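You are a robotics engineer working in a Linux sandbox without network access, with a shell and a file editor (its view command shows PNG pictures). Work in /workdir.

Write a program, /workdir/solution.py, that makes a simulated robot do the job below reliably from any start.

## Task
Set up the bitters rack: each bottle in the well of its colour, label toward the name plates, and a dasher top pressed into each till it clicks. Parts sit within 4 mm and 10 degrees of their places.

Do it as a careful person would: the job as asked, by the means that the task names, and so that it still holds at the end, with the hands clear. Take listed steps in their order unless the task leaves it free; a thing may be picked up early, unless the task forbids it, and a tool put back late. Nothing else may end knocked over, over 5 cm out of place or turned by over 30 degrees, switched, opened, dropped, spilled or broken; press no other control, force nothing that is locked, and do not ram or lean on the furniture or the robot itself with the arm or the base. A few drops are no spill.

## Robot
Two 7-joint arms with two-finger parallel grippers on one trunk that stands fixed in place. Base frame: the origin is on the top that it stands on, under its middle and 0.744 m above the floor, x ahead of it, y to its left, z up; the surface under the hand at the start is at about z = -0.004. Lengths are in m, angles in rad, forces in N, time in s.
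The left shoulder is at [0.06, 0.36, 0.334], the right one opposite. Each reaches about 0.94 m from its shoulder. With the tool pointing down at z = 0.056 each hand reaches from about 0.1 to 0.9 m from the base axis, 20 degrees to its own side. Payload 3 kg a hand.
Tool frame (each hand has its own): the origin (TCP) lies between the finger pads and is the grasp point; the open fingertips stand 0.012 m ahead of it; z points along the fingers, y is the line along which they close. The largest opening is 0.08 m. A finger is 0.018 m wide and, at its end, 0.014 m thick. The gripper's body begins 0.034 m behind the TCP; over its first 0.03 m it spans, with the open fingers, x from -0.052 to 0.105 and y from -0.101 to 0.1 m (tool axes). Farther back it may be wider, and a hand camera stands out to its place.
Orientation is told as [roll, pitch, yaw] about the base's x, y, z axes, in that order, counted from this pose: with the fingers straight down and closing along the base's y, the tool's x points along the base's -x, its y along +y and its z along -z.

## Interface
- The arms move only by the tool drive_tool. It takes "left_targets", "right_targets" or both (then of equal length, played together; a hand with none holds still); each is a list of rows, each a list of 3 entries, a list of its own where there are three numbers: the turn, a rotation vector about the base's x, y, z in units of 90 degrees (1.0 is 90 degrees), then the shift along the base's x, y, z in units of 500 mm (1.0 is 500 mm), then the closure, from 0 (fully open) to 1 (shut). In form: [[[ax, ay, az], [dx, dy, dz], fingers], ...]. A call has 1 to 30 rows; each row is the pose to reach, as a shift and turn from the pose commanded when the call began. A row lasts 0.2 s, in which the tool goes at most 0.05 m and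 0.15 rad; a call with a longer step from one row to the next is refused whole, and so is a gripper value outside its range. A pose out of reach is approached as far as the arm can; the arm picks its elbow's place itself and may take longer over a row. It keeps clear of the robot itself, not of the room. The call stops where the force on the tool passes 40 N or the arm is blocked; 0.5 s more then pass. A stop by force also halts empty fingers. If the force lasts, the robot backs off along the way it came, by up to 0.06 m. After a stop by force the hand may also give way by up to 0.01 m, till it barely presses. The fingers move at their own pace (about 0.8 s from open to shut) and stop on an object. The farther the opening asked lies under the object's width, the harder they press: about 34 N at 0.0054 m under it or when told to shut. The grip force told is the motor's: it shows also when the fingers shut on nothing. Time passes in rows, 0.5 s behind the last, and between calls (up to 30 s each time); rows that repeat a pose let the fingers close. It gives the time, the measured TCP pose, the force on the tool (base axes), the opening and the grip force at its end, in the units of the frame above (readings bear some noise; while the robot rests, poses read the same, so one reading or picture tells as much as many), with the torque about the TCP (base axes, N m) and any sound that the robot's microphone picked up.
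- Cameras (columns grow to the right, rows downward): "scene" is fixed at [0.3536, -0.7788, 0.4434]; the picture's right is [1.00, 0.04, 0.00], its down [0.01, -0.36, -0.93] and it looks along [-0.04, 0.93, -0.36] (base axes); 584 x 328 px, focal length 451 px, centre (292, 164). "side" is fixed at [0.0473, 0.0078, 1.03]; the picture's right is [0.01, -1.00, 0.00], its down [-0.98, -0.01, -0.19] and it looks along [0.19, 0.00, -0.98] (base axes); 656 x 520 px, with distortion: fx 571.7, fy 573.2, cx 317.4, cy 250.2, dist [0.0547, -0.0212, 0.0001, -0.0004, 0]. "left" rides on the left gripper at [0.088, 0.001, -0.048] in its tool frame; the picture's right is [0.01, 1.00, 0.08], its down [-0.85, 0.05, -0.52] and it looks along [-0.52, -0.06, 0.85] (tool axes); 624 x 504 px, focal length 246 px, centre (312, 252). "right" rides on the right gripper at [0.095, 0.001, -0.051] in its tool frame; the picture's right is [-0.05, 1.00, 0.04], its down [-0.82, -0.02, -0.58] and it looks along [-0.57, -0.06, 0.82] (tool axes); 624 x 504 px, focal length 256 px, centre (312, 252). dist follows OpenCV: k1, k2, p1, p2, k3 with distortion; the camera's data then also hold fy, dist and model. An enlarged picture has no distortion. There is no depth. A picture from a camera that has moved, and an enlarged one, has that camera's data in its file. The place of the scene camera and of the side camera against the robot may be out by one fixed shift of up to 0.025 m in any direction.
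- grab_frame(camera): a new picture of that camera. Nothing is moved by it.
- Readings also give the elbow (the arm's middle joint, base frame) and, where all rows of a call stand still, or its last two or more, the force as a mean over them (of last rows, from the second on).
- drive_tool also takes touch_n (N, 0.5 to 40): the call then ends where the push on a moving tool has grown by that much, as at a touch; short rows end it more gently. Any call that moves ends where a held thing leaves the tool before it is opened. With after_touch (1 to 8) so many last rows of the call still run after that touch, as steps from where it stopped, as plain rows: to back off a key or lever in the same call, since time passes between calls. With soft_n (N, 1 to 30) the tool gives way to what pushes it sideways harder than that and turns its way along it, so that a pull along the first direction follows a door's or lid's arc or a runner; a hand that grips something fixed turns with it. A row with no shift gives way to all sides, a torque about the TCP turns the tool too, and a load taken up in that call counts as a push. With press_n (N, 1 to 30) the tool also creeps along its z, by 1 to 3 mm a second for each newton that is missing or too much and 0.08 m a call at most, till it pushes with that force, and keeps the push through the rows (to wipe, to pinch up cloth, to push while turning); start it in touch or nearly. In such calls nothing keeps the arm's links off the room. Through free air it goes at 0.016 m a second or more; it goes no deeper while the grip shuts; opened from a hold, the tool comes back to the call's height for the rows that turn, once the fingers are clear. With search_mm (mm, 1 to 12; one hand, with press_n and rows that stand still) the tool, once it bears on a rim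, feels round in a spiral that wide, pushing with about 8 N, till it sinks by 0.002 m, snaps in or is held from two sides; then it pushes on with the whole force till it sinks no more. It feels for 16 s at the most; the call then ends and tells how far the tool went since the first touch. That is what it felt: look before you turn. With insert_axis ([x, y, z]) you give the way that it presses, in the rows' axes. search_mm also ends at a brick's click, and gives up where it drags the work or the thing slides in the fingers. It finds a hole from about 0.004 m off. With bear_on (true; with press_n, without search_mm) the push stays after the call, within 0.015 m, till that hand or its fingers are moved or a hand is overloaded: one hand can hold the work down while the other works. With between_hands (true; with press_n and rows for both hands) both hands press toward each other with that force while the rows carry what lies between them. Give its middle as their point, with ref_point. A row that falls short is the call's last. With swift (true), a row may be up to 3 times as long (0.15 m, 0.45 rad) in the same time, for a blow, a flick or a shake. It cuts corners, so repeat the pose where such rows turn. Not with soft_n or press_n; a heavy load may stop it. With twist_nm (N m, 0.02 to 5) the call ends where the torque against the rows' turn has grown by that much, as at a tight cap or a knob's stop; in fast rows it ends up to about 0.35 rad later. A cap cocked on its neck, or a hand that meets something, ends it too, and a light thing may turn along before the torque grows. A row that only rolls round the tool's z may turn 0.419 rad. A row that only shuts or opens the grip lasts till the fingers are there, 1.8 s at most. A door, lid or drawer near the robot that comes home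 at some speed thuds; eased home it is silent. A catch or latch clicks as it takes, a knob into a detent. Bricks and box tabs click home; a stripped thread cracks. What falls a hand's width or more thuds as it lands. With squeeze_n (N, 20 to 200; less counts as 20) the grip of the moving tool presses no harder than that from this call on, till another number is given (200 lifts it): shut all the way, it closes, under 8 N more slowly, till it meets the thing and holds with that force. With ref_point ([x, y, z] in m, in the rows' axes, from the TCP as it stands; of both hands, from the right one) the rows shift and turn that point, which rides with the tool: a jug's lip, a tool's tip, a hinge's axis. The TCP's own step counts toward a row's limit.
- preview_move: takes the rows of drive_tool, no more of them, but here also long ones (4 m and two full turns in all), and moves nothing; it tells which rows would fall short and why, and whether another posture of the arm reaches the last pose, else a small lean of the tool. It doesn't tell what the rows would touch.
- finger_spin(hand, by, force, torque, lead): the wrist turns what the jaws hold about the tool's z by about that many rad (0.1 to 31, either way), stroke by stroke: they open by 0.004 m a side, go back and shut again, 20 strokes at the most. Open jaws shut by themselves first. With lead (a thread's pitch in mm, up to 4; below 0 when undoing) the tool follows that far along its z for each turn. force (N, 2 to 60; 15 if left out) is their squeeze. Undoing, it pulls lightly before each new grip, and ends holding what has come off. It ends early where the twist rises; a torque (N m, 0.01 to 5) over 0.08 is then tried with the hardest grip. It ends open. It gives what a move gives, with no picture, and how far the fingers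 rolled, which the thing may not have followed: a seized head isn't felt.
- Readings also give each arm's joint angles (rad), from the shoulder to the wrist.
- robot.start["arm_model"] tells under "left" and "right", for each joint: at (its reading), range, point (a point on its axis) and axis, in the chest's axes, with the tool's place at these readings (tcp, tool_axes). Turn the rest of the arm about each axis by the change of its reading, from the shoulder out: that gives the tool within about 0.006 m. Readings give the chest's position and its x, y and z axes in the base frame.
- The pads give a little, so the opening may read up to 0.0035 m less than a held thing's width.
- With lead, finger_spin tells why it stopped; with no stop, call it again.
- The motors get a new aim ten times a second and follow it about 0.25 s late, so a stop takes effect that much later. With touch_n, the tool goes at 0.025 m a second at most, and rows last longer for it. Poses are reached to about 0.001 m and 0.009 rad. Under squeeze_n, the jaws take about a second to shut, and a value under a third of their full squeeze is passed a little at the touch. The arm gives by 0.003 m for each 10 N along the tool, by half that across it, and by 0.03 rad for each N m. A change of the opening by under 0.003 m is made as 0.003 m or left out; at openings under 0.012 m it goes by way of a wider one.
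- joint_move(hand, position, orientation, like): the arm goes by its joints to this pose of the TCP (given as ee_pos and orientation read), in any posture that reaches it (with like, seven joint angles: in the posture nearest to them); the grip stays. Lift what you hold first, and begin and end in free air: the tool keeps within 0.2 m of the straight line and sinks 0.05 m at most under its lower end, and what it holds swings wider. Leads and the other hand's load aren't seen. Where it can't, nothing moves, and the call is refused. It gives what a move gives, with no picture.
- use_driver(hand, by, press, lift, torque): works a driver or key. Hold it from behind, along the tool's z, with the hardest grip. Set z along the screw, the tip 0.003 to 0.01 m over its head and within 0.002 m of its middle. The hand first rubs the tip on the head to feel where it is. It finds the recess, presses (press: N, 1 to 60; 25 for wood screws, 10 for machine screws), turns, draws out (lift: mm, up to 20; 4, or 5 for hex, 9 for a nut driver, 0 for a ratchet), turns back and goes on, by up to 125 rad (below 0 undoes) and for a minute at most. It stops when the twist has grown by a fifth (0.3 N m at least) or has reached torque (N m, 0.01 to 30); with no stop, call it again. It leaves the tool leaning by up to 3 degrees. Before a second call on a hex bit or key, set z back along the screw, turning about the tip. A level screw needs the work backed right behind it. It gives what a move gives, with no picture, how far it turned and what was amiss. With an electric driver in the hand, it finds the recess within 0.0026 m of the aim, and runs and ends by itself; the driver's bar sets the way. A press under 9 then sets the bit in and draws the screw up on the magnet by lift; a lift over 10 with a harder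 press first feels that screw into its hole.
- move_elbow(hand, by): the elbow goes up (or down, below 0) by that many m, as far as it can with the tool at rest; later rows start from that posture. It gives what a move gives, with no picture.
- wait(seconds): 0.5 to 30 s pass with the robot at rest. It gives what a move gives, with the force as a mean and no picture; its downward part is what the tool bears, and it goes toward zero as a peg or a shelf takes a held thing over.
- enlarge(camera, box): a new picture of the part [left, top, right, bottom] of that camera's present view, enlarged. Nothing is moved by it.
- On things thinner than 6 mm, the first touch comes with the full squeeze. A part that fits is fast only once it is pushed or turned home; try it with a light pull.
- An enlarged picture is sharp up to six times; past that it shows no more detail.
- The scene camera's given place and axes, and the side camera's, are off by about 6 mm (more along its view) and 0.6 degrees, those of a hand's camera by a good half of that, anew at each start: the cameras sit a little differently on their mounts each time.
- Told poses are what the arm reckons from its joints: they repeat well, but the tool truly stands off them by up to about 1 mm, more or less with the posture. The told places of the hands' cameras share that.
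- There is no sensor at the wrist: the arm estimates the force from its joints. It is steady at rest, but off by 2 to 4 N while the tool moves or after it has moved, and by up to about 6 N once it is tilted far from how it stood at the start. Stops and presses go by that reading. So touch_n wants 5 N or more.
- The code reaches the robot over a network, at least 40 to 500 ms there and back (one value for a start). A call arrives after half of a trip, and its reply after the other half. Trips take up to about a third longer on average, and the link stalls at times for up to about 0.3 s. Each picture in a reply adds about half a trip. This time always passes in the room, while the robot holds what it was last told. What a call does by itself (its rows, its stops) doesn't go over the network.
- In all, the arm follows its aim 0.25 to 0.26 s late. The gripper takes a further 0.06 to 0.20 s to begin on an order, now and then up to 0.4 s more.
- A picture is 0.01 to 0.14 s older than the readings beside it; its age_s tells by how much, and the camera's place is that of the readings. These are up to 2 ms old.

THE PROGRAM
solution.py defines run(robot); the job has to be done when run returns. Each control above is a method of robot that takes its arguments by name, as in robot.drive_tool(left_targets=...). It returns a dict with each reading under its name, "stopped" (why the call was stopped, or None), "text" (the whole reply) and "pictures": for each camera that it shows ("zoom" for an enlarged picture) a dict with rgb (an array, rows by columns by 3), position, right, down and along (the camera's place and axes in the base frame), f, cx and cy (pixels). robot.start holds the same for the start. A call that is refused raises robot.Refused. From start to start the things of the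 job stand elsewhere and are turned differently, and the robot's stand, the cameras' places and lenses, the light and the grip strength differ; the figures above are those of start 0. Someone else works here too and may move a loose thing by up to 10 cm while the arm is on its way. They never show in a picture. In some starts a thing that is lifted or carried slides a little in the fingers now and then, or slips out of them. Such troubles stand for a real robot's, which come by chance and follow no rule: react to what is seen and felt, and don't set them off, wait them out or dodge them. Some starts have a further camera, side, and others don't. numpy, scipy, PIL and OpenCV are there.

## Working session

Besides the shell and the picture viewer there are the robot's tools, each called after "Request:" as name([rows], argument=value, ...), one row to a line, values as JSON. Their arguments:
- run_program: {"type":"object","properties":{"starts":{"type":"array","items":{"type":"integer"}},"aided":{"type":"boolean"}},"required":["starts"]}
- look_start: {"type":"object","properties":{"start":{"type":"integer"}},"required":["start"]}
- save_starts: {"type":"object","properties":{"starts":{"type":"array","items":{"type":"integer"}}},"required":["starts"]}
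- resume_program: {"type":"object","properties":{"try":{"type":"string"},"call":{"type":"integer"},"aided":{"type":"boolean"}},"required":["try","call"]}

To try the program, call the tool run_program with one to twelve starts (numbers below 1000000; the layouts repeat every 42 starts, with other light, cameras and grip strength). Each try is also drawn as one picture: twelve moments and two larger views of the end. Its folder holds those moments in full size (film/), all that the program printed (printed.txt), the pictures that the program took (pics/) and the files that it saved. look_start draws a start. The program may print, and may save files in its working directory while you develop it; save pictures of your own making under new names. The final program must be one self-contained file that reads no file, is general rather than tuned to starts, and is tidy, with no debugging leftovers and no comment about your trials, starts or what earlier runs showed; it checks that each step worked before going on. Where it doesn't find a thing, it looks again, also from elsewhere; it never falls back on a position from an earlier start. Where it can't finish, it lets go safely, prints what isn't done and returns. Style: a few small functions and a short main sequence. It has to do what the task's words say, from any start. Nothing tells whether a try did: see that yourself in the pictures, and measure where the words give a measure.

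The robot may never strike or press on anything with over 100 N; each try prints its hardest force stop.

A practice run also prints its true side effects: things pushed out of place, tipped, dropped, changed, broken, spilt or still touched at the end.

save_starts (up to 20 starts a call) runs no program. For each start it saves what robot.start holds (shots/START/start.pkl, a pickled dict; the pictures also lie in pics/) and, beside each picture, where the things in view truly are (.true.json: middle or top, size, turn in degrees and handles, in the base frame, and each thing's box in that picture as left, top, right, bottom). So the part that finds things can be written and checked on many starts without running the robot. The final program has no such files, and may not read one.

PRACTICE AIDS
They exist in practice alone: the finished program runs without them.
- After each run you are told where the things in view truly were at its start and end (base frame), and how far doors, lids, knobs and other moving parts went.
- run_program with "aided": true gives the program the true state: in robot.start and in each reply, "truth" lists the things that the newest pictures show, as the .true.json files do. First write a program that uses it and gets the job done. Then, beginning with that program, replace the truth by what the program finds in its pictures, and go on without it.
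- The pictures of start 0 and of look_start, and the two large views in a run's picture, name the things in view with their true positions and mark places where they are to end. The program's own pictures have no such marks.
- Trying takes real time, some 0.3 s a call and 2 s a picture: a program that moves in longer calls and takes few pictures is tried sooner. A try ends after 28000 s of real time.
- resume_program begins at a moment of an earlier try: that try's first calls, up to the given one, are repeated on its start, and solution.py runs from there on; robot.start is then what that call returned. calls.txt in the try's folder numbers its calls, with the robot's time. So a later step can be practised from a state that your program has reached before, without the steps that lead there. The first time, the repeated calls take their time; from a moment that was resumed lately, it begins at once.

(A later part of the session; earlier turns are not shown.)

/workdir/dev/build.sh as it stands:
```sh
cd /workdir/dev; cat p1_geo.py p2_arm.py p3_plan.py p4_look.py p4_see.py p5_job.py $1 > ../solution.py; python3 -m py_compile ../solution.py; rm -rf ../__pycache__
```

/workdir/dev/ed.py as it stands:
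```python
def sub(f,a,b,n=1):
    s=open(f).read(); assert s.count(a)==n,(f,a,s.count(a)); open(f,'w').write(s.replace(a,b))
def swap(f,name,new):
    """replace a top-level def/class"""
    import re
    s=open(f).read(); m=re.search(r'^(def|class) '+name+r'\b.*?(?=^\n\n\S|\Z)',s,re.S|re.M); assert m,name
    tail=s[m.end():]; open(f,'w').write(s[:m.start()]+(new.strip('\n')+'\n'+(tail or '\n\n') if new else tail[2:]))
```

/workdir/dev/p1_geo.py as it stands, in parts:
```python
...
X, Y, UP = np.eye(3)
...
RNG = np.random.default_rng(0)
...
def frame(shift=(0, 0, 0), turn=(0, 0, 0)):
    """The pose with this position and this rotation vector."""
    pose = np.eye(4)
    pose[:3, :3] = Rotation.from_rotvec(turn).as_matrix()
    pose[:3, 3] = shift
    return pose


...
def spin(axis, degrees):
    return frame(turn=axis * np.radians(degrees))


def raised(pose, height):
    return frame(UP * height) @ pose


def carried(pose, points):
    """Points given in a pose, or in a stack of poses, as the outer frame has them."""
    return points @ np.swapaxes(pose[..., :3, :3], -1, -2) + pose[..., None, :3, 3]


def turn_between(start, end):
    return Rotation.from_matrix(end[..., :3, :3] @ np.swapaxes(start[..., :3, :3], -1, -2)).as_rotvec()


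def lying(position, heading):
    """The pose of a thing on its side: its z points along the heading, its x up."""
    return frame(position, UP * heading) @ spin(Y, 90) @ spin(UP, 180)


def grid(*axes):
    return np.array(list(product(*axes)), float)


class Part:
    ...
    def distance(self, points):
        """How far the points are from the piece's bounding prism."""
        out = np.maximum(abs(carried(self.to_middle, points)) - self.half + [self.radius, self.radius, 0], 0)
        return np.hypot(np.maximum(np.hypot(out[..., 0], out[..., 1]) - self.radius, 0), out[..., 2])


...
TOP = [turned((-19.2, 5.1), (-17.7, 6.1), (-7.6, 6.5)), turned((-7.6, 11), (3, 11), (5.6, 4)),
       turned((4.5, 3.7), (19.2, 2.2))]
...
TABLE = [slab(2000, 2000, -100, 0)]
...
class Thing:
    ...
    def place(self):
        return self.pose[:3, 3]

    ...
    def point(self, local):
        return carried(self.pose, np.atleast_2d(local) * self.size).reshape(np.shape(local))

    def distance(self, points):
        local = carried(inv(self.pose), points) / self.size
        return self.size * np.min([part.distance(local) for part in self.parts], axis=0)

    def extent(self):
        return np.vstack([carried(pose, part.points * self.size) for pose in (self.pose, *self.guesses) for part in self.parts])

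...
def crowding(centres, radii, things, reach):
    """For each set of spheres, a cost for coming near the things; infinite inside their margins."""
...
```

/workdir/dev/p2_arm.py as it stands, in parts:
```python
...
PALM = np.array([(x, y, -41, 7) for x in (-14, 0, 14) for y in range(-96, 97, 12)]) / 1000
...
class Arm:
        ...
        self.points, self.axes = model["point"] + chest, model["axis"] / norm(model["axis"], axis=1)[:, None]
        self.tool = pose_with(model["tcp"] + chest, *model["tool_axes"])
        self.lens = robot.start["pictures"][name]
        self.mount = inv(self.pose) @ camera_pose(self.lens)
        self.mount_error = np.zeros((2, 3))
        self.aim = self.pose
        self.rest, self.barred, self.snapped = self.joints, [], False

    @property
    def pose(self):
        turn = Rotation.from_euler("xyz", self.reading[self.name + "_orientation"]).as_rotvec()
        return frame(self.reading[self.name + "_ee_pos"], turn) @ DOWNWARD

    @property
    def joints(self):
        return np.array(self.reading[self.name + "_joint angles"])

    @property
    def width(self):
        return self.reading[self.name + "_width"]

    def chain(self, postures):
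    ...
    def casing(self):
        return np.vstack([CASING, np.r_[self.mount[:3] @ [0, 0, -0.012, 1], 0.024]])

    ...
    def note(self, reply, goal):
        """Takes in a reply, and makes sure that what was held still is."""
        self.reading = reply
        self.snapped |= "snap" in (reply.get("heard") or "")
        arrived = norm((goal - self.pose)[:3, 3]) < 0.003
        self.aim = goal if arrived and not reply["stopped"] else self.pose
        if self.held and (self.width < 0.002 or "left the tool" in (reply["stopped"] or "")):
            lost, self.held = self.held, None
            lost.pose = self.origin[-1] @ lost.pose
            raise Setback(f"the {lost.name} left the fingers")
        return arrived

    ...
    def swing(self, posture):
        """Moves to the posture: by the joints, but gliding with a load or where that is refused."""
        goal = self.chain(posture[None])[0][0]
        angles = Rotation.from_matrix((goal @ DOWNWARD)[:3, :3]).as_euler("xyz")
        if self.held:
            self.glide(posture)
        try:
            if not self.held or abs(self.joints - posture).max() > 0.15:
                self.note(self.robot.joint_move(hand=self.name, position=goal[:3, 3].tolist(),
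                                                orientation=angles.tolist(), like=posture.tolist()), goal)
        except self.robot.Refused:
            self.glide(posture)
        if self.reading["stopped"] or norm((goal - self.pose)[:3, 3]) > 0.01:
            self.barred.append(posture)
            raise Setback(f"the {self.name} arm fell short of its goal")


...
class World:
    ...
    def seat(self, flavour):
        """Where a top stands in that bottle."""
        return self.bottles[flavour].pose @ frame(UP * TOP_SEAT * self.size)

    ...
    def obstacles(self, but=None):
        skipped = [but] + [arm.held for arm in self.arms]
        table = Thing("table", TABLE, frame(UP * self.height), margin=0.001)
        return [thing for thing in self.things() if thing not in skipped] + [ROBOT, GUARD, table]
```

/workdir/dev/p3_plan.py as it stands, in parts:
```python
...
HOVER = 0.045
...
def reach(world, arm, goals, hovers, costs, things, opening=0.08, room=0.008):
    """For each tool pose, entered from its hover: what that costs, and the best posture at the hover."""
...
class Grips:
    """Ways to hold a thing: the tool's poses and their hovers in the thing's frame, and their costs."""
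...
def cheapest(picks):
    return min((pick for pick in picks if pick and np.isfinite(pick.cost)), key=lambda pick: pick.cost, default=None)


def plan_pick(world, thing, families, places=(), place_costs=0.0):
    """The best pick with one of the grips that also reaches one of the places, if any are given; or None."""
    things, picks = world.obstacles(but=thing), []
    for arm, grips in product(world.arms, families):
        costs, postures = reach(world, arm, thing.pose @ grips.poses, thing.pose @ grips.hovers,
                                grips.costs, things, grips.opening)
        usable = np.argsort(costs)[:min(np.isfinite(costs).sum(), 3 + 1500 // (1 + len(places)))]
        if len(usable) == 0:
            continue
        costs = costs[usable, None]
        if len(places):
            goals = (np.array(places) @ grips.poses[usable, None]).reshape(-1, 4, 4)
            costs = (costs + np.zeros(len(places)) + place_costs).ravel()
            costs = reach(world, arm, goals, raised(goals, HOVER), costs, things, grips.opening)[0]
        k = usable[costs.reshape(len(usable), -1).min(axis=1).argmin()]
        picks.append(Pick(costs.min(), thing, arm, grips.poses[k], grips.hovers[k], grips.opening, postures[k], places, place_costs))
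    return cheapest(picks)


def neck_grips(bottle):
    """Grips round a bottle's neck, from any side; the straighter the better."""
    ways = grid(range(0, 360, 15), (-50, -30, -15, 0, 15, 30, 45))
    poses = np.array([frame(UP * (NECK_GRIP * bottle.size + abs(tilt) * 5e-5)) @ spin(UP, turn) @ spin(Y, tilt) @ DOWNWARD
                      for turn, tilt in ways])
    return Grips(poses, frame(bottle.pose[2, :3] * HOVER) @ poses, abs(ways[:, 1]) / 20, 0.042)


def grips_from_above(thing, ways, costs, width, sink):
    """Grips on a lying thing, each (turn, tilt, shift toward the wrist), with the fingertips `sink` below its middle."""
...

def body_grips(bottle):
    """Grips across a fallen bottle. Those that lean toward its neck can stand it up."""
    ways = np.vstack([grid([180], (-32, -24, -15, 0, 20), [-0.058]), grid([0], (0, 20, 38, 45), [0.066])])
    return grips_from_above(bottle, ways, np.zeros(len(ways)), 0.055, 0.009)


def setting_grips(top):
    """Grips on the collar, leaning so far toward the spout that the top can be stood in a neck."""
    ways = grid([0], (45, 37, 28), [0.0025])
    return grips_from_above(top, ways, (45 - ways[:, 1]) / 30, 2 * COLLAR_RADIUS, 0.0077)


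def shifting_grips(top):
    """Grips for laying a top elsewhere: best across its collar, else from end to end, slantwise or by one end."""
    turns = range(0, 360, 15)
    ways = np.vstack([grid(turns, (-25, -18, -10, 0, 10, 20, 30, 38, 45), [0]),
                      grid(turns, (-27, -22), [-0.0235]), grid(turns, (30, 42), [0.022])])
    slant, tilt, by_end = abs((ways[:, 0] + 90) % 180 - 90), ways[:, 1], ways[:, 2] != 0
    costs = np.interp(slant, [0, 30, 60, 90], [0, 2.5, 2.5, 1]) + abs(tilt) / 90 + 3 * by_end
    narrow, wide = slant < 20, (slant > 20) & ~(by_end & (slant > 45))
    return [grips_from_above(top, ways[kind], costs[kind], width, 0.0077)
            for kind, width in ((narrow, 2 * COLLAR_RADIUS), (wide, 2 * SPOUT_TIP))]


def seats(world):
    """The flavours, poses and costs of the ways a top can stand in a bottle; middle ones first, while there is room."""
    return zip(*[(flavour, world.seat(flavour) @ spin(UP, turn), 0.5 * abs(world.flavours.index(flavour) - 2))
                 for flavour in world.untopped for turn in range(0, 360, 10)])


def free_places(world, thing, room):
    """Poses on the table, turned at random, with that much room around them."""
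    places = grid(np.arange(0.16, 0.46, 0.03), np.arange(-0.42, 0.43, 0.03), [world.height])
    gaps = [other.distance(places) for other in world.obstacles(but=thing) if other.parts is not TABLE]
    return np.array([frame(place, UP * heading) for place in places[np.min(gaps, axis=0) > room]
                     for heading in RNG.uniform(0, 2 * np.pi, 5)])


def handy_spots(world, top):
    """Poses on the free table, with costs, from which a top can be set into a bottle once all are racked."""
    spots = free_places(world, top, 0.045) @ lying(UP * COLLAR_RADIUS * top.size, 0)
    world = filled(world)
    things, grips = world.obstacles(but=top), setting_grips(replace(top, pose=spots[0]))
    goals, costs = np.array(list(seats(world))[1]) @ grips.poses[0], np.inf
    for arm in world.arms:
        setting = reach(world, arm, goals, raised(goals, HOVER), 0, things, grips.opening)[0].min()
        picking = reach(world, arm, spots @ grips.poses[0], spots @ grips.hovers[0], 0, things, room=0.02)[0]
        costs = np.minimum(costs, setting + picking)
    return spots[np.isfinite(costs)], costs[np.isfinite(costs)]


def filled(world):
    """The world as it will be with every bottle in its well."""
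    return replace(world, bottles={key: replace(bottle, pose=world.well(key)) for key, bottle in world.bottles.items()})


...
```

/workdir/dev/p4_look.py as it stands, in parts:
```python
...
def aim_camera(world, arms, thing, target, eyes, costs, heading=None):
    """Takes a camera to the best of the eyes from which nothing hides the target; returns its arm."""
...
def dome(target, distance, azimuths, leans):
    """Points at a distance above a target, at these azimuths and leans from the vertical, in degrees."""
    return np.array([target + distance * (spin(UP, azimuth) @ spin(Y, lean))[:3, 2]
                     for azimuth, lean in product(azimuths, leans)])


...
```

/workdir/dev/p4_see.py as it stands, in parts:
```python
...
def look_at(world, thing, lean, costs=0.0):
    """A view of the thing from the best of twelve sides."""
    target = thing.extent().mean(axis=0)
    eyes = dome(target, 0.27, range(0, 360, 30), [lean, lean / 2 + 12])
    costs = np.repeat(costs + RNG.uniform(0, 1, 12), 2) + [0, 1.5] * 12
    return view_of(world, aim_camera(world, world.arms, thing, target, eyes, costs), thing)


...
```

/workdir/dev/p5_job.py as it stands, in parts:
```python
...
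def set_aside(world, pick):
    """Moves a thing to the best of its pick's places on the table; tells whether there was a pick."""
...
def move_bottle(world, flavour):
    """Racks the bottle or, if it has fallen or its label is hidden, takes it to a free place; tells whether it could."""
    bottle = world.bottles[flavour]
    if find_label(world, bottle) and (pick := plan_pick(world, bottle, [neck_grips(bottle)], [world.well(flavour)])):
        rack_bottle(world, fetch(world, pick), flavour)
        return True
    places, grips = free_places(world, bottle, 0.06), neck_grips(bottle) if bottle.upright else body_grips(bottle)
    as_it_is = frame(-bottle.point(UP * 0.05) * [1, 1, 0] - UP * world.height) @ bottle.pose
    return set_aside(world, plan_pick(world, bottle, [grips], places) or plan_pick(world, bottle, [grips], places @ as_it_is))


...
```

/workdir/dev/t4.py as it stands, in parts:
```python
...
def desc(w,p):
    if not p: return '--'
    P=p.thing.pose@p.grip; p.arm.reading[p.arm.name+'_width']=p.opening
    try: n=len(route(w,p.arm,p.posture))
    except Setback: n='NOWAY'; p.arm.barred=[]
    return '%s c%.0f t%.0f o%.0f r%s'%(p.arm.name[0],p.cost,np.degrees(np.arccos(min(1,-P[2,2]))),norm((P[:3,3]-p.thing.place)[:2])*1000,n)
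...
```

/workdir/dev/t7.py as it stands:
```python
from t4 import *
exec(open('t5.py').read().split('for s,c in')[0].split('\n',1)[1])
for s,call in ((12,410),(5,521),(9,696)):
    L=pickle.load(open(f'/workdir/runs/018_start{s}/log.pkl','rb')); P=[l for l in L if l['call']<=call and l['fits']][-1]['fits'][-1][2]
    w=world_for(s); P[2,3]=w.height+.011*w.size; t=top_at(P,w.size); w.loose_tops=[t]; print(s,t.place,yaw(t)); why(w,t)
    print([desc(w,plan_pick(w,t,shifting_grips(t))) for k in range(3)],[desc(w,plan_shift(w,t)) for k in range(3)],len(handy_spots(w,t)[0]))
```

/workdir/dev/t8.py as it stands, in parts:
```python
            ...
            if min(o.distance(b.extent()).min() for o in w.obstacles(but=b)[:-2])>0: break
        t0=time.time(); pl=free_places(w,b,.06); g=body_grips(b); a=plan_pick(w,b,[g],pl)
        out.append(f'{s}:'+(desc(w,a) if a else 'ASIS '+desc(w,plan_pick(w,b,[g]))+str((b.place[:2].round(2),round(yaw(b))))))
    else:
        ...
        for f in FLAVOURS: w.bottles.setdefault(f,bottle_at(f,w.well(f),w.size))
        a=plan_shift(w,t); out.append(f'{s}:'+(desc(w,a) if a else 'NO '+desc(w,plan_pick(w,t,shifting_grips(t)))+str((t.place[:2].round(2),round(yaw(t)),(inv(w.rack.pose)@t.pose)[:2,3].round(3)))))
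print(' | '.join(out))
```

Request:
run_program(starts=[51], aided=true)

```text
start 51: the program crashed; ended at 128 s after 73 calls; force stops 0; side effects: lavender bitters is still touched; picture: runs/019_start51/film.png
truly, at the start (base frame, m): bitters rack middle [0.459, 0.126, 0.009], turned -94.0 degrees; orange bitters bottle middle [0.289, 0.295, 0.041], turned 9.0 degrees; celery bitters bottle middle [0.542, 0.368, 0.041], turned -13.0 degrees; cherry bitters bottle middle [0.339, 0.073, 0.041], turned -67.0 degrees; lemon bitters bottle middle [0.328, 0.38, 0.041], turned 67.0 degrees; lavender bitters bottle middle [0.291, -0.149, 0.041], turned 129.0 degrees; dasher top middle [0.173, -0.208, 0.001], turned -139.0 degrees; dasher top middle [0.08, -0.014, 0.001], turned -129.0 degrees; dasher top middle [0.175, 0.077, 0.001], turned 112.0 degrees; dasher top middle [0.356, 0.009, 0.001], turned -9.0 degrees; dasher top middle [0.243, -0.059, 0.001], turned -11.0 degrees; leaflet middle [0.69, 0.094, 0.115], turned -104.0 degrees; dasher block middle [0.264, 0.089, -0.002], turned -114.0 degrees
truly, at the end (base frame, m): bitters rack middle [0.459, 0.126, 0.009], turned -94.0 degrees; orange bitters bottle middle [0.289, 0.295, 0.041], turned 9.0 degrees; celery bitters bottle middle [0.542, 0.368, 0.041], turned -13.0 degrees; cherry bitters bottle middle [0.339, 0.073, 0.041], turned -67.0 degrees; lemon bitters bottle middle [0.328, 0.38, 0.041], turned 67.0 degrees; lavender bitters bottle middle [0.272, -0.158, 0.235], turned 130.0 degrees; dasher top middle [0.173, -0.208, 0.001], turned -139.0 degrees; dasher top middle [0.08, -0.014, 0.001], turned -129.0 degrees; dasher top middle [0.175, 0.077, 0.001], turned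 112.0 degrees; dasher top middle [0.356, 0.009, 0.001], turned -9.0 degrees; dasher top middle [0.243, -0.059, 0.001], turned -11.0 degrees; dasher block middle [0.264, 0.089, -0.002], turned -114.0 degrees
swing 2.9s d 0.15 turn 1.14 dj 1.41 off 0.06
swing 1.3s d 0.14 turn 0.00 dj 0.38 off 0.08
0 [0] 0.0 [-1.9, 0.3, -0.7] [0.14, -0.35, 0.23] 33.5
30 [27] 30.0 [-2.5, -0.8, -2.4] [0.09, -0.2, -0.08] 32.9
60 [57] 60.0 [-0.4, -0.1, -0.4] [0.0, 0.09, -0.28] 33.1
90 [63] 66.0 [-2.6, 1.0, -0.7] [0.12, -0.18, -0.21] 33.1
90 [63] 66.0 [-2.4, 1.1, -0.5] [0.11, -0.16, -0.21] 33.2
0 [27] 24.0 [-1.0, -1.7, -3.4] [0.34, -0.22, 0.07] 33.3
Traceback (most recent call last):
  File "solution.py", line 1391, in run
    stand_back(world)
    ~~~~~~~~~~^^^^^^^
  File "solution.py", line 1339, in stand_back
    travel(world, arm, posture)
    ~~~~~~^^^^^^^^^^^^^^^^^^^^^
  File "solution.py", line 568, in travel
    follow(mover, mover.joints, posture)
    ~~~~~~^^^^^^^^^^^^^^^^^^^^^^^^^^^^^^
  File "solution.py", line 556, in follow
    follow(arm, start, (start + posture) / 2)
    ~~~~~~^^^^^^^^^^^^^^^^^^^^^^^^^^^^^^^^^^^
  File "solution.py", line 559, in follow
    arm.swing(posture)
    ~~~~~~~~~^^^^^^^^^
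  File "solution.py", line 1382, in swing
    t=s.robot.wait(seconds=.5)['time'] if 0 else max(a.reading['time'] for a in world.arms); P=s.pose; j=s.joints; sw(s,p)
                                                                                                                   ~~^^^^^
  File "solution.py", line 353, in swing
    self.glide(posture)
    ~~~~~~~~~~^^^^^^^^^
  File "solution.py", line 346, in glide
    self.trace(way[1:][np.searchsorted(rows, np.linspace(0, rows[-1], int(rows[-1]) + 2)[1:])])
    ~~~~~~~~~~^^^^^^^^^^^^^^^^^^^^^^^^^^^^^^^^^^^^^^^^^^^^^^^^^^^^^^^^^^^^^^^^^^^^^^^^^^^^^^^^^
  File "solution.py", line 329, in trace
    return self.note(self.robot.drive_tool(**{self.name + "_targets": rows}, **options), poses[-1])
                     ~~~~~~~~~~~~~~~~~~~~~^^^^^^^^^^^^^^^^^^^^^^^^^^^^^^^^^^^^^^^^^^^^^
Refused: row 1 steps farther than a row can; nothing moved
```

```bash
cd /workdir/dev; python3 - <<'E'
from ed import *
sub('p2_arm.py','arrived = norm((goal - self.pose)[:3, 3]) < 0.003','arrived = norm((goal - self.pose)[:3, 3]) < 0.003 and norm(turn_between(goal, self.pose)) < 0.03')
sub('p2_arm.py','if self.reading["stopped"] or norm((goal - self.pose)[:3, 3]) > 0.01:','if self.reading["stopped"] or norm((goal - self.pose)[:3, 3]) > 0.01 or norm(turn_between(goal, self.pose)) > 0.1:')
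swap('p3_plan.py','body_grips','''
def body_grips(bottle, slants=(0,)):
    """Grips across a fallen bottle, best near its middle. The first is the handiest for standing it up."""
    ways = np.vstack([grid(np.add(slants, turn), (45, 35, 20, 0, -15, -24, -32), np.array([96, 66, 55, 35, 15]) / scale)
                      for turn, scale in ((0, 1000), (180, -1000))])
    costs = 25 * abs(abs(ways[:, 2]) - 0.055) + 3 * abs(np.sin(np.radians(ways[:, 0])))
    return grips_from_above(bottle, ways, costs, 0.055 + max(slants) / 4000, 0.009)
''')
swap('p3_plan.py','free_places','''
def free_places(world, thing):
    """Poses on the table, turned at random, with room for the thing around them."""
    places = grid(np.arange(0.16, 0.46, 0.03), np.arange(-0.42, 0.43, 0.03), [world.height])
    gaps = [other.distance(places) for other in world.obstacles(but=thing) if other.parts is not TABLE]
    room = 0.027 + norm((thing.extent() - thing.middle)[:, :2], axis=1).max()
    return np.array([frame(place, UP * heading) for place in places[np.min(gaps, axis=0) > room]
                     for heading in RNG.uniform(0, 2 * np.pi, 5)])
''')
swap('p3_plan.py','handy_spots','''
def plan_shift(world, thing):
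    """A pick that lays a top or a fallen bottle where it is handy for setting it upright in its place; or None."""
    later = filled(world)
    if thing.parts is TOP:
        families, grips, places, things = shifting_grips(thing), setting_grips(thing), seats(later)[1], later.obstacles(thing)
    else:
        families, grips = [body_grips(thing, range(-40, 41, 20))], body_grips(thing)
        places, things = free_places(world, thing), world.obstacles(thing)
    spots = free_places(world, thing) @ frame(-np.r_[thing.middle[:2], world.height]) @ thing.pose
    goals, costs = np.array(places) @ grips.poses[0], np.inf
    for arm in world.arms:
        setting = reach(world, arm, goals, raised(goals, HOVER), 0, things, grips.opening)[0].min()
        picking = reach(world, arm, spots @ grips.poses[0], spots @ grips.hovers[0], 0, things, room=0.02)[0]
        costs = np.minimum(costs, setting + picking)
    handy = np.isfinite(costs)
    return plan_pick(world, thing, families, spots[handy], costs[handy]) if handy.any() else None
''')
swap('p5_job.py','plan_shift','')
sub('p3_plan.py','''    return zip(*[(flavour, world.seat(flavour) @ spin(UP, turn), 0.5 * abs(world.flavours.index(flavour) - 2))
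                 for flavour in world.untopped for turn in range(0, 360, 10)])''','''    return list(zip(*[(flavour, world.seat(flavour) @ spin(UP, turn), 0.5 * abs(world.flavours.index(flavour) - 2))
                      for flavour in world.untopped for turn in range(0, 360, 10)]))''')
sub('p3_plan.py','''        costs, postures = reach(world, arm, thing.pose @ grips.poses, thing.pose @ grips.hovers,
                                grips.costs, things, grips.opening)
''','''        body, poses = np.vstack([PALM, arm.casing()]), thing.pose @ grips.poses
        costs = grips.costs + crowding(carried(poses, body[:, :3]), body[:, 3], [thing], 0.001)
        costs, postures = reach(world, arm, poses, thing.pose @ grips.hovers, costs, things, grips.opening)
''')
sub('p1_geo.py','''    @property
    def upright(self):''','''    @property
    def middle(self):
        return (self.extent().min(axis=0) + self.extent().max(axis=0)) / 2

    @property
    def upright(self):''')
sub('p4_see.py','''    target = thing.extent().mean(axis=0)
    eyes = dome(target, 0.27, range(0, 360, 30), [lean, lean / 2 + 12])''','''    eyes = dome(thing.middle, 0.27, range(0, 360, 30), [lean, lean / 2 + 12])''')
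sub('p4_see.py','aim_camera(world, world.arms, thing, target, eyes, costs), thing)','aim_camera(world, world.arms, thing, thing.middle, eyes, costs), thing)')
sub('p5_job.py','''    places, grips = free_places(world, bottle, 0.06), neck_grips(bottle) if bottle.upright else body_grips(bottle)
    as_it_is = frame(-bottle.point(UP * 0.05) * [1, 1, 0] - UP * world.height) @ bottle.pose
    return set_aside(world, plan_pick(world, bottle, [grips], places) or plan_pick(world, bottle, [grips], places @ as_it_is))
''','''    if bottle.upright:
        return set_aside(world, plan_pick(world, bottle, [neck_grips(bottle)], free_places(world, bottle)))
    return set_aside(world, plan_pick(world, bottle, [body_grips(bottle)], free_places(world, bottle)) or plan_shift(world, bottle))
''')
sub('t8.py',"pl=free_places(w,b,.06)","pl=free_places(w,b)")
sub('t8.py',"'ASIS '+desc(w,plan_pick(w,b,[g]))","'ASIS '+desc(w,plan_shift(w,b))")
E
sed -n '/^def grips_from_above/,/^def body/p' p3_plan.py | head -5
```

```text
def grips_from_above(thing, ways, costs, width, sink):
    """Grips on a lying thing, each (turn, tilt, shift toward the wrist), with the fingertips `sink` below its middle."""
    level = inv(thing.pose) @ lying(thing.place, np.arctan2(thing.pose[1, 2], thing.pose[0, 2]))
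    poses, tips = [], grid((-0.009, 0.009), [0], [0.012])
    for turn, tilt, shift in ways:
```

```bash
cd /workdir/dev; python3 - <<'E'
from ed import *
swap('p3_plan.py','grips_from_above','''
def grips_from_above(thing, ways, costs, width, sink):
    """Grips on a lying thing, with the fingertips `sink` below its axis.

    Each way is a place along the axis, a turn about the vertical, a shift toward the wrist, and a tilt.
    """
    level = inv(thing.pose) @ lying(thing.place, np.arctan2(thing.pose[1, 2], thing.pose[0, 2]))
    poses, tips = [], grid((-0.009, 0.009), [0], [0.012])
    for along, turn, shift, tilt in ways * [thing.size, 1, thing.size, 1]:
        pose = frame(UP * along) @ spin(X, turn) @ frame(UP * shift) @ spin(Y, 90 - tilt) @ spin(X, 180)
        poses.append(level @ frame(-X * (sink * thing.size + carried(pose, tips)[:, 0].min())) @ pose)
    return Grips(np.array(poses), poses @ frame(-UP * HOVER), costs, width * thing.size + 0.011)
''')
swap('p3_plan.py','body_grips','''
def body_grips(bottle, slants=(0,)):
    """Grips across a fallen bottle, best near its middle. The first is the handiest for standing it up."""
    ways = grid((0.101, 0.066, 0.055, 0.035, 0.018), np.r_[slants, np.add(slants, 180)], [0], (45, 35, 20, 0, -15, -24, -32))
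    costs = 25 * abs(ways[:, 0] - 0.06) + 3 * abs(np.sin(np.radians(ways[:, 1])))
    return grips_from_above(bottle, ways, costs, 0.055 + max(slants) / 4000, 0.009)
''')
sub('p3_plan.py','''    ways = grid([0], (45, 37, 28), [0.0025])
    return grips_from_above(top, ways, (45 - ways[:, 1]) / 30,''','''    ways = grid([0.0025], [0], [0], (45, 37, 28))
    return grips_from_above(top, ways, (45 - ways[:, 3]) / 30,''')
sub('p3_plan.py','''    ways = np.vstack([grid(turns, (-25, -18, -10, 0, 10, 20, 30, 38, 45), [0]),
                      grid(turns, (-27, -22), [-0.0235]), grid(turns, (30, 42), [0.022])])
    slant, tilt, by_end = abs((ways[:, 0] + 90) % 180 - 90), ways[:, 1], ways[:, 2] != 0''','''    ways = np.vstack([grid([0], turns, [0], (-25, -18, -10, 0, 10, 20, 30, 38, 45)),
                      grid([0], turns, [-0.0235], (-27, -22)), grid([0], turns, [0.022], (30, 42))])
    slant, by_end, tilt = abs((ways[:, 1] + 90) % 180 - 90), ways[:, 2] != 0, ways[:, 3]''')
E
export OMP_NUM_THREADS=1; python3 t8.py b 0 > /tmp/b.txt 2>&1 & python3 t8.py b 1; wait; cat /tmp/b.txt; python3 t7.py 2>&1 | tail -3
```

```text
1:ASIS l c9 t20 o68 r2(array([0.37, 0.42]), -17) | 3:ASIS r c9 t20 o35 r2(array([ 0.15, -0.04]), 52) | 5:ASIS l c8 t20 o55 r1(array([0.18, 0.08]), 113) | 7:ASIS r c8 t45 o67 r1(array([ 0.15, -0.11]), -61) | 9:ASIS l c10 t15 o34 r2(array([0.52, 0.36]), -162) | 11:ASIS r c10 t35 o98 r2(array([ 0.24, -0.26]), 10) | 13:ASIS l c10 t45 o18 r1(array([0.12, 0.18]), -166) | 15:l c3 t24 o66 r2 | 17:l c13 t45 o97 r3 | 19:ASIS r c7 t35 o35 r1(array([ 0.33, -0.25]), 164) | 21:l c7 t0 o102 r3 | 23:ASIS r c9 t45 o18 r1(array([ 0.39, -0.32]), 73) | 25:ASIS l c9 t15 o18 r2(array([0.53, 0.33]), -89) | 27:r c4 t45 o68 r1 | 29:ASIS r c7 t0 o66 r2(array([0.21, 0.09]), -6) | 31:r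 c2 t24 o65 r2 | 33:ASIS r c8 t20 o55 r2(array([0.29, 0.24]), -165) | 35:l c3 t15 o68 r2 | 37:l c4 t24 o55 r2 | 39:ASIS r c7 t20 o67 r2(array([0.28, 0.21]), -174) | 41:ASIS r c10 t45 o100 r2(array([ 0.2 , -0.43]), -135)
0:l c5 t15 o101 r2 | 2:l c3 t45 o64 r1 | 4:r c4 t45 o98 r1 | 6:ASIS l c12 t45 o17 r1(array([0.22, 0.33]), -141) | 8:l c9 t45 o64 rNOWAY | 10:ASIS r c8 t20 o18 r2(array([ 0.41, -0.4 ]), -22) | 12:l c4 t24 o68 r2 | 14:ASIS l c11 t45 o19 r1(array([0.41, 0.35]), -51) | 16:ASIS l c11 t35 o18 r2(array([0.24, 0.41]), -97) | 18:r c5 t15 o56 r2 | 20:ASIS r c8 t24 o56 r2(array([0.17, 0.07]), -165) | 22:ASIS l c8 t35 o35 r1(array([ 0.14, -0.01]), 108) | 24:l c3 t15 o55 r3 | 26:r c8 t15 o100 r1 | 28:r c4 t0 o66 r2 | 30:ASIS l c9 t35 o66 r2(array([ 0.13, -0.18]), 138) | 32:l c3 t24 o56 r2 | 34:r c3 t45 o99 r1 | 36:ASIS r c7 t35 o18 r1(array([ 0.24, -0.15]), -111) | 38:ASIS l c12 t35 o36 r2(array([0.03, 0.16]), 140) | 40:l c4 t0 o102 r2
    print([desc(w,plan_pick(w,t,shifting_grips(t))) for k in range(3)],[desc(w,plan_shift(w,t)) for k in range(3)],len(handy_spots(w,t)[0]))
                                                                                                                       ^^^^^^^^^^^
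NameError: name 'handy_spots' is not defined
```

```bash
cd /workdir/dev; python3 - <<'E'
from ed import *
sub('p3_plan.py','''    """Grips across a fallen bottle, best near its middle. The first is the handiest for standing it up."""''','''    """Grips across a fallen bottle, best near its middle and leaning toward its neck. The first stands it up most easily."""''')
sub('p3_plan.py','''    costs = 25 * abs(ways[:, 0] - 0.06) + 3 * abs(np.sin(np.radians(ways[:, 1])))
''','''    turn, tilt = np.radians(ways[:, [1, 3]].T)
    costs = 25 * abs(ways[:, 0] - 0.06) + 3 * abs(np.sin(turn)) + 7 * (1 - np.cos(turn) * np.sin(tilt))
''')
sub('p5_job.py','''    if bottle.upright:
        return set_aside(world, plan_pick(world, bottle, [neck_grips(bottle)], free_places(world, bottle)))
    return set_aside(world, plan_pick(world, bottle, [body_grips(bottle)], free_places(world, bottle)) or plan_shift(world, bottle))
''','''    pick = plan_pick(world, bottle, [neck_grips(bottle) if bottle.upright else body_grips(bottle)], free_places(world, bottle))
    return set_aside(world, pick if bottle.upright else cheapest([pick, plan_shift(world, bottle)]))
''')
sub('t8.py',"""(desc(w,a) if a else 'ASIS '+desc(w,plan_shift(w,b))+str((b.place[:2].round(2),round(yaw(b))))))""","""desc(w,a)+' / '+desc(w,plan_shift(w,b)))""")
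sub('t7.py',",len(handy_spots(w,t)[0]))",")")
E
export OMP_NUM_THREADS=1; python3 t8.py b 0 > /tmp/b.txt 2>&1 & python3 t7.py 2>&1 | grep -v "^  "; wait; cat /tmp/b.txt; sh build.sh debug.py
```

```text
12 [ 0.12 -0.08  0.01] 126.0834992951214
['l c4 t10 o0 r2', 'l c4 t10 o0 r2', 'l c4 t10 o0 r2'] ['r c12 t45 o0 r1', 'r c12 t38 o0 r1', 'r c12 t38 o0 r1']
5 [ 0.45 -0.18  0.01] -78.33027305475625
['--', '--', '--'] ['--', '--', '--']
9 [ 0.08 -0.01  0.  ] -129.12976433423717
['r c9 t27 o23 r2', 'r c9 t27 o23 r2', 'r c9 t27 o23 r2'] ['r c19 t22 o23 r1', 'r c18 t22 o23 r1', 'r c18 t27 o23 r2']
0:l c8 t35 o101 r2 / l c12 t35 o101 r2 | 2:l c5 t45 o64 r1 / l c8 t45 o64 r1 | 4:r c6 t45 o98 r1 / r c10 t45 o98 r1 | 6:-- / r c22 t24 o34 r3 | 8:l c12 t45 o64 rNOWAY / r c13 t35 o54 r2 | 10:-- / r c13 t20 o18 r2 | 12:l c8 t24 o68 r2 / l c10 t45 o68 r1 | 14:-- / l c13 t35 o104 r2 | 16:-- / l c15 t45 o100 r2 | 18:r c10 t15 o56 r2 / r c13 t35 o56 r2 | 20:-- / r c16 t0 o18 r2 | 22:-- / r c15 t45 o65 r2 | 24:l c8 t24 o55 r2 / l c11 t20 o55 r3 | 26:r c11 t45 o65 r3 / r c12 t45 o100 r1 | 28:l c6 t45 o66 r1 / l c9 t45 o66 r1 | 30:-- / l c14 t20 o55 r2 | 32:l c7 t24 o56 r2 / l c11 t24 o67 r2 | 34:r c5 t45 o99 r1 / r c8 t45 o65 r1 | 36:-- / l c15 t35 o18 r2 | 38:-- / l c23 t35 o36 r2 | 40:l c8 t35 o102 r1 / l c11 t35 o102 r1
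```

Request:
run_program(starts=[13,14,15,16,17,18,19,20], aided=true)

```text
start 13: the program ran to its end; ended at 1166 s after 569 calls; force stops 0; side effects: none; picture: runs/020_start13/film.png
truly, at the start (base frame, m): bitters rack middle [0.353, -0.012, 0.019], turned -104.0 degrees; orange bitters bottle middle [0.387, 0.271, 0.051], turned 71.0 degrees; celery bitters bottle middle [0.237, -0.336, 0.051], turned -151.0 degrees; cherry bitters bottle middle [0.044, -0.207, 0.051], turned 146.0 degrees; lemon bitters bottle middle [0.275, 0.145, 0.051], turned 44.0 degrees; lavender bitters bottle middle [0.146, 0.188, 0.051], turned 108.0 degrees; dasher top middle [0.564, 0.224, 0.01], turned 156.0 degrees; dasher top middle [0.146, 0.073, 0.01], turned -26.0 degrees; dasher top middle [0.121, -0.09, 0.01], turned -98.0 degrees; dasher top middle [0.164, -0.424, 0.01], turned -115.0 degrees; dasher top middle [0.422, -0.088, 0.01], turned 69.0 degrees; leaflet middle [0.586, -0.192, 0.136], turned -106.0 degrees
truly, at the end (base frame, m): bitters rack middle [0.353, -0.012, 0.019], turned -104.0 degrees; orange bitters bottle middle [0.399, 0.12, 0.065], turned -103.0 degrees; celery bitters bottle middle [0.382, 0.052, 0.065], turned -103.0 degrees; cherry bitters bottle middle [0.366, -0.015, 0.065], turned -104.0 degrees; lemon bitters bottle middle [0.348, -0.082, 0.065], turned -104.0 degrees; lavender bitters bottle middle [0.332, -0.149, 0.065], turned -106.0 degrees; dasher top middle [0.399, 0.12, 0.125], turned 55.0 degrees; dasher top middle [0.332, -0.149, 0.125], turned -48.0 degrees; dasher top middle [0.382, 0.052, 0.125], turned -78.0 degrees; dasher top middle [0.348, -0.082, 0.125], turned -90.0 degrees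; dasher top middle [0.366, -0.015, 0.125], turned -97.0 degrees
[154] Setback: the left arm fell short of its goal.
[308] Setback: the top did not go down all the way.
[315] Setback: the top left the fingers.
[567] real 1163 cpu 227

start 14: the program ran to its end; ended at 1129 s after 514 calls; force stops 0; side effects: none; picture: runs/020_start14/film.png
truly, at the start (base frame, m): bitters rack middle [0.381, 0.113, 0.015], turned -89.0 degrees; orange bitters bottle middle [0.319, -0.116, 0.049], turned -66.0 degrees; celery bitters bottle middle [0.303, 0.343, 0.049], turned 168.0 degrees; cherry bitters bottle middle [0.096, -0.182, 0.049], turned -110.0 degrees; lemon bitters bottle middle [0.281, 0.248, 0.049], turned 45.0 degrees; lavender bitters bottle middle [0.398, 0.368, 0.049], turned -4.0 degrees; dasher top middle [0.16, 0.109, 0.007], turned 27.0 degrees; dasher top middle [0.166, 0.01, 0.007], turned 120.0 degrees; dasher top middle [0.256, -0.104, 0.007], turned 61.0 degrees; dasher top middle [0.289, 0.069, 0.007], turned -50.0 degrees; dasher top middle [0.487, 0.117, 0.007], turned 143.0 degrees; leaflet middle [0.649, 0.072, 0.121], turned -112.0 degrees
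truly, at the end (base frame, m): bitters rack middle [0.381, 0.113, 0.015], turned -89.0 degrees; orange bitters bottle middle [0.392, 0.256, 0.063], turned -90.0 degrees; celery bitters bottle middle [0.395, 0.185, 0.063], turned -88.0 degrees; cherry bitters bottle middle [0.395, 0.114, 0.063], turned -87.0 degrees; lemon bitters bottle middle [0.396, 0.042, 0.063], turned -88.0 degrees; lavender bitters bottle middle [0.398, -0.03, 0.063], turned -88.0 degrees; dasher top middle [0.398, -0.03, 0.125], turned -69.0 degrees; dasher top middle [0.396, 0.042, 0.125], turned 9.0 degrees; dasher top middle [0.392, 0.256, 0.125], turned 56.0 degrees; dasher top middle [0.395, 0.185, 0.125], turned -29.0 degrees; dasher top middle [0.395, 0.114, 0.125], turned -14.0 degrees
[227] Setback: the lavender bottle did not go down all the way.
[441] Setback: no further top is in sight and within reach.
[514] real 1237 cpu 277

start 15: the program ran to its end; ended at 840 s after 376 calls; force stops 0; side effects: none; picture: runs/020_start15/film.png
truly, at the start (base frame, m): bitters rack middle [0.387, 0.115, 0.019], turned -4.0 degrees; orange bitters bottle middle [0.515, -0.138, 0.052], turned -108.0 degrees; celery bitters bottle middle [0.253, 0.276, 0.052], turned -129.0 degrees; cherry bitters bottle middle [0.399, 0.206, 0.052], turned 5.0 degrees; lemon bitters bottle middle [0.542, 0.2, 0.052], turned -33.0 degrees; lavender bitters bottle middle [0.353, -0.063, 0.052], turned -173.0 degrees; dasher top middle [0.416, -0.085, 0.01], turned 124.0 degrees; dasher top middle [0.49, -0.247, 0.01], turned -20.0 degrees; dasher top middle [0.373, -0.241, 0.01], turned -91.0 degrees; dasher top middle [0.139, -0.071, 0.01], turned -105.0 degrees; dasher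 top middle [0.299, -0.28, 0.01], turned -4.0 degrees; dasher block middle [0.298, -0.127, 0.008], turned -83.0 degrees; leaflet middle [0.697, 0.008, 0.138], turned -87.0 degrees
truly, at the end (base frame, m): bitters rack middle [0.387, 0.115, 0.019], turned -4.0 degrees; orange bitters bottle middle [0.249, 0.137, 0.065], turned -4.0 degrees; celery bitters bottle middle [0.318, 0.132, 0.065], turned -3.0 degrees; cherry bitters bottle middle [0.388, 0.129, 0.065], turned -3.0 degrees; lemon bitters bottle middle [0.458, 0.123, 0.065], turned -3.0 degrees; lavender bitters bottle middle [0.526, 0.12, 0.065], turned -4.0 degrees; dasher top middle [0.526, 0.12, 0.125], turned -78.0 degrees; dasher top middle [0.318, 0.132, 0.125], turned -78.0 degrees; dasher top middle [0.458, 0.123, 0.125], turned -35.0 degrees; dasher top middle [0.249, 0.137, 0.125], turned -126.0 degrees; dasher top middle [0.388, 0.129, 0.125], turned -35.0 degrees
[376] real 805 cpu 132

start 16: the program ran to its end; ended at 1237 s after 552 calls; force stops 0; side effects: none; picture: runs/020_start16/film.png
truly, at the start (base frame, m): bitters rack middle [0.446, 0.291, 0.014], turned -73.0 degrees; orange bitters bottle middle [0.348, 0.542, 0.047], turned -112.0 degrees; celery bitters bottle middle [0.341, -0.248, 0.047], turned 66.0 degrees; cherry bitters bottle middle [0.246, 0.439, 0.047], turned -135.0 degrees; lemon bitters bottle middle [0.123, -0.035, 0.047], turned -72.0 degrees; lavender bitters bottle middle [0.261, 0.623, 0.047], turned 164.0 degrees; dasher top middle [0.373, 0.001, 0.006], turned -5.0 degrees; dasher top middle [0.257, 0.493, 0.006], turned -52.0 degrees; dasher top middle [0.291, 0.31, 0.006], turned -28.0 degrees; dasher top middle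 [0.193, 0.348, 0.006], turned -138.0 degrees; dasher top middle [0.269, -0.093, 0.006], turned -24.0 degrees; leaflet middle [0.676, 0.219, 0.132], turned -93.0 degrees
truly, at the end (base frame, m): bitters rack middle [0.446, 0.291, 0.014], turned -73.0 degrees; orange bitters bottle middle [0.417, 0.426, 0.06], turned -72.0 degrees; celery bitters bottle middle [0.438, 0.36, 0.06], turned -71.0 degrees; cherry bitters bottle middle [0.459, 0.294, 0.06], turned -73.0 degrees; lemon bitters bottle middle [0.479, 0.228, 0.06], turned -73.0 degrees; lavender bitters bottle middle [0.499, 0.164, 0.06], turned -71.0 degrees; dasher top middle [0.417, 0.426, 0.119], turned 2.0 degrees; dasher top middle [0.438, 0.36, 0.119], turned 73.0 degrees; dasher top middle [0.499, 0.164, 0.119], turned -98.0 degrees; dasher top middle [0.479, 0.228, 0.119], turned -168.0 degrees; dasher top middle [0.459, 0.294, 0.119], turned 93.0 degrees
[157] Setback: the left arm fell short of its goal.
[307] Setback: the top is not where it was.
[551] real 1215 cpu 244

start 17: the program ran to its end; ended at 1123 s after 512 calls; force stops 0; side effects: none; picture: runs/020_start17/film.png
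truly, at the start (base frame, m): bitters rack middle [0.401, -0.18, 0.013], turned -70.0 degrees; orange bitters bottle middle [0.24, -0.473, 0.044], turned -79.0 degrees; celery bitters bottle middle [0.198, 0.193, 0.044], turned 92.0 degrees; cherry bitters bottle middle [0.339, -0.601, 0.044], turned 174.0 degrees; lemon bitters bottle middle [0.321, 0.115, 0.044], turned 94.0 degrees; lavender bitters bottle middle [0.203, -0.065, 0.044], turned 126.0 degrees; dasher top middle [0.334, -0.45, 0.005], turned -97.0 degrees; dasher top middle [0.231, -0.156, 0.005], turned -49.0 degrees; dasher top middle [0.469, -0.07, 0.005], turned 148.0 degrees; dasher top middle [0.534, -0.357, 0.004], turned 32.0 degrees; dasher top middle [0.377, -0.414, 0.005], turned -96.0 degrees; leaflet middle [0.617, -0.068, 0.117], turned -80.0 degrees; dasher block middle [0.279, -0.295, 0.002], turned -64.0 degrees
truly, at the end (base frame, m): bitters rack middle [0.401, -0.18, 0.013], turned -70.0 degrees; orange bitters bottle middle [0.368, -0.05, 0.057], turned -71.0 degrees; celery bitters bottle middle [0.392, -0.113, 0.057], turned -70.0 degrees; cherry bitters bottle middle [0.414, -0.175, 0.057], turned -70.0 degrees; lemon bitters bottle middle [0.436, -0.238, 0.057], turned -69.0 degrees; lavender bitters bottle middle [0.458, -0.3, 0.057], turned -71.0 degrees; dasher top middle [0.458, -0.3, 0.114], turned -68.0 degrees; dasher top middle [0.368, -0.05, 0.114], turned 60.0 degrees; dasher top middle [0.414, -0.175, 0.114], turned 40.0 degrees; dasher top middle [0.436, -0.238, 0.114], turned 38.0 degrees; dasher top middle [0.392, -0.113, 0.114], turned 76.0 degrees
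[40] Setback: the left arm fell short of its goal.
[113] Setback: the orange bottle did not go down all the way.
[511] real 1205 cpu 276

start 18: the program ran to its end; ended at 967 s after 435 calls; force stops 0; side effects: none; picture: runs/020_start18/film.png
truly, at the start (base frame, m): bitters rack middle [0.517, 0.099, 0.01], turned 88.0 degrees; orange bitters bottle middle [0.327, -0.141, 0.043], turned 23.0 degrees; celery bitters bottle middle [0.366, 0.33, 0.043], turned -56.0 degrees; cherry bitters bottle middle [0.323, 0.255, 0.043], turned -67.0 degrees; lemon bitters bottle middle [0.183, -0.258, 0.043], turned 45.0 degrees; lavender bitters bottle middle [0.333, 0.423, 0.043], turned 56.0 degrees; dasher top middle [0.245, -0.139, 0.002], turned 59.0 degrees; dasher top middle [0.227, 0.089, 0.002], turned -92.0 degrees; dasher top middle [0.157, -0.067, 0.002], turned 21.0 degrees; dasher top middle [0.338, -0.254, 0.002], turned -128.0 degrees; dasher top middle [0.359, 0.125, 0.002], turned 137.0 degrees; leaflet middle [0.686, -0.067, 0.124], turned -100.0 degrees; dasher block middle [0.287, 0.036, 0.012], turned -96.0 degrees
truly, at the end (base frame, m): bitters rack middle [0.517, 0.099, 0.01], turned 88.0 degrees; orange bitters bottle middle [0.5, -0.041, 0.057], turned 89.0 degrees; celery bitters bottle middle [0.502, 0.029, 0.057], turned 89.0 degrees; cherry bitters bottle middle [0.504, 0.099, 0.057], turned 90.0 degrees; lemon bitters bottle middle [0.506, 0.17, 0.057], turned 87.0 degrees; lavender bitters bottle middle [0.508, 0.24, 0.057], turned 88.0 degrees; dasher top middle [0.502, 0.029, 0.118], turned -77.0 degrees; dasher top middle [0.5, -0.041, 0.118], turned -18.0 degrees; dasher top middle [0.508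, 0.24, 0.118], turned 86.0 degrees; dasher top middle [0.504, 0.099, 0.118], turned -59.0 degrees; dasher top middle [0.506, 0.17, 0.118], turned 111.0 degrees
[435] real 982 cpu 186

start 19: the program ran to its end; ended at 1183 s after 484 calls; force stops 0; side effects: none; picture: runs/020_start19/film.png
truly, at the start (base frame, m): bitters rack middle [0.384, 0.105, 0.012], turned -87.0 degrees; orange bitters bottle middle [0.334, -0.186, 0.044], turned -46.0 degrees; celery bitters bottle middle [0.27, 0.271, 0.044], turned 58.0 degrees; cherry bitters bottle middle [0.502, 0.486, 0.044], turned 151.0 degrees; lemon bitters bottle middle [0.351, -0.262, 0.044], turned 107.0 degrees; lavender bitters bottle middle [0.273, 0.361, 0.044], turned 82.0 degrees; dasher top middle [0.178, 0.092, 0.003], turned -80.0 degrees; dasher top middle [0.527, 0.302, 0.003], turned 173.0 degrees; dasher top middle [0.315, -0.127, 0.003], turned -16.0 degrees; dasher top middle [0.247, -0.09, 0.003], turned -46.0 degrees; dasher top middle [0.505, 0.143, 0.003], turned -93.0 degrees; leaflet middle [0.675, 0.073, 0.115], turned -91.0 degrees
truly, at the end (base frame, m): bitters rack middle [0.384, 0.105, 0.012], turned -87.0 degrees; orange bitters bottle middle [0.39, 0.244, 0.058], turned -89.0 degrees; celery bitters bottle middle [0.395, 0.175, 0.058], turned -87.0 degrees; cherry bitters bottle middle [0.398, 0.105, 0.058], turned -87.0 degrees; lemon bitters bottle middle [0.402, 0.036, 0.058], turned -87.0 degrees; lavender bitters bottle middle [0.405, -0.033, 0.058], turned -87.0 degrees; dasher top middle [0.398, 0.105, 0.117], turned -4.0 degrees; dasher top middle [0.39, 0.244, 0.117], turned 62.0 degrees; dasher top middle [0.395, 0.175, 0.117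], turned 64.0 degrees; dasher top middle [0.402, 0.036, 0.117], turned -56.0 degrees; dasher top middle [0.405, -0.033, 0.117], turned -41.0 degrees
[94] Setback: the top is not where it was.
[389] Setback: the top left the fingers.
[484] real 1208 cpu 282

start 20: the program ran to its end; ended at 916 s after 401 calls; force stops 0; side effects: none; picture: runs/020_start20/film.png
truly, at the start (base frame, m): bitters rack middle [0.436, -0.067, 0.013], turned 113.0 degrees; orange bitters bottle middle [0.191, 0.072, 0.046], turned 121.0 degrees; celery bitters bottle middle [0.216, 0.217, 0.046], turned 78.0 degrees; cherry bitters bottle middle [0.29, 0.227, 0.046], turned -122.0 degrees; lemon bitters bottle middle [0.502, -0.357, 0.046], turned -50.0 degrees; lavender bitters bottle middle [0.245, -0.249, 0.046], turned -105.0 degrees; dasher top middle [0.325, 0.148, 0.004], turned 91.0 degrees; dasher top middle [0.171, -0.047, 0.004], turned 75.0 degrees; dasher top middle [0.152, -0.121, 0.004], turned -160.0 degrees; dasher top middle [0.287, -0.354, 0.004], turned 4.0 degrees; dasher top middle [0.29, -0.166, 0.004], turned 15.0 degrees; leaflet middle [0.645, 0.0, 0.131], turned -88.0 degrees
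truly, at the end (base frame, m): bitters rack middle [0.436, -0.067, 0.013], turned 113.0 degrees; orange bitters bottle middle [0.478, -0.202, 0.06], turned 112.0 degrees; celery bitters bottle middle [0.45, -0.137, 0.06], turned 114.0 degrees; cherry bitters bottle middle [0.424, -0.072, 0.06], turned 112.0 degrees; lemon bitters bottle middle [0.396, -0.006, 0.06], turned 112.0 degrees; lavender bitters bottle middle [0.369, 0.06, 0.06], turned 113.0 degrees; dasher top middle [0.369, 0.06, 0.121], turned 45.0 degrees; dasher top middle [0.396, -0.006, 0.121], turned 29.0 degrees; dasher top middle [0.478, -0.202, 0.121], turned -108.0 degrees; dasher top middle [0.424, -0.072, 0.121], turned 41.0 degrees; dasher top middle [0.45, -0.137, 0.121], turned 0.0 degrees
[401] real 967 cpu 184
```

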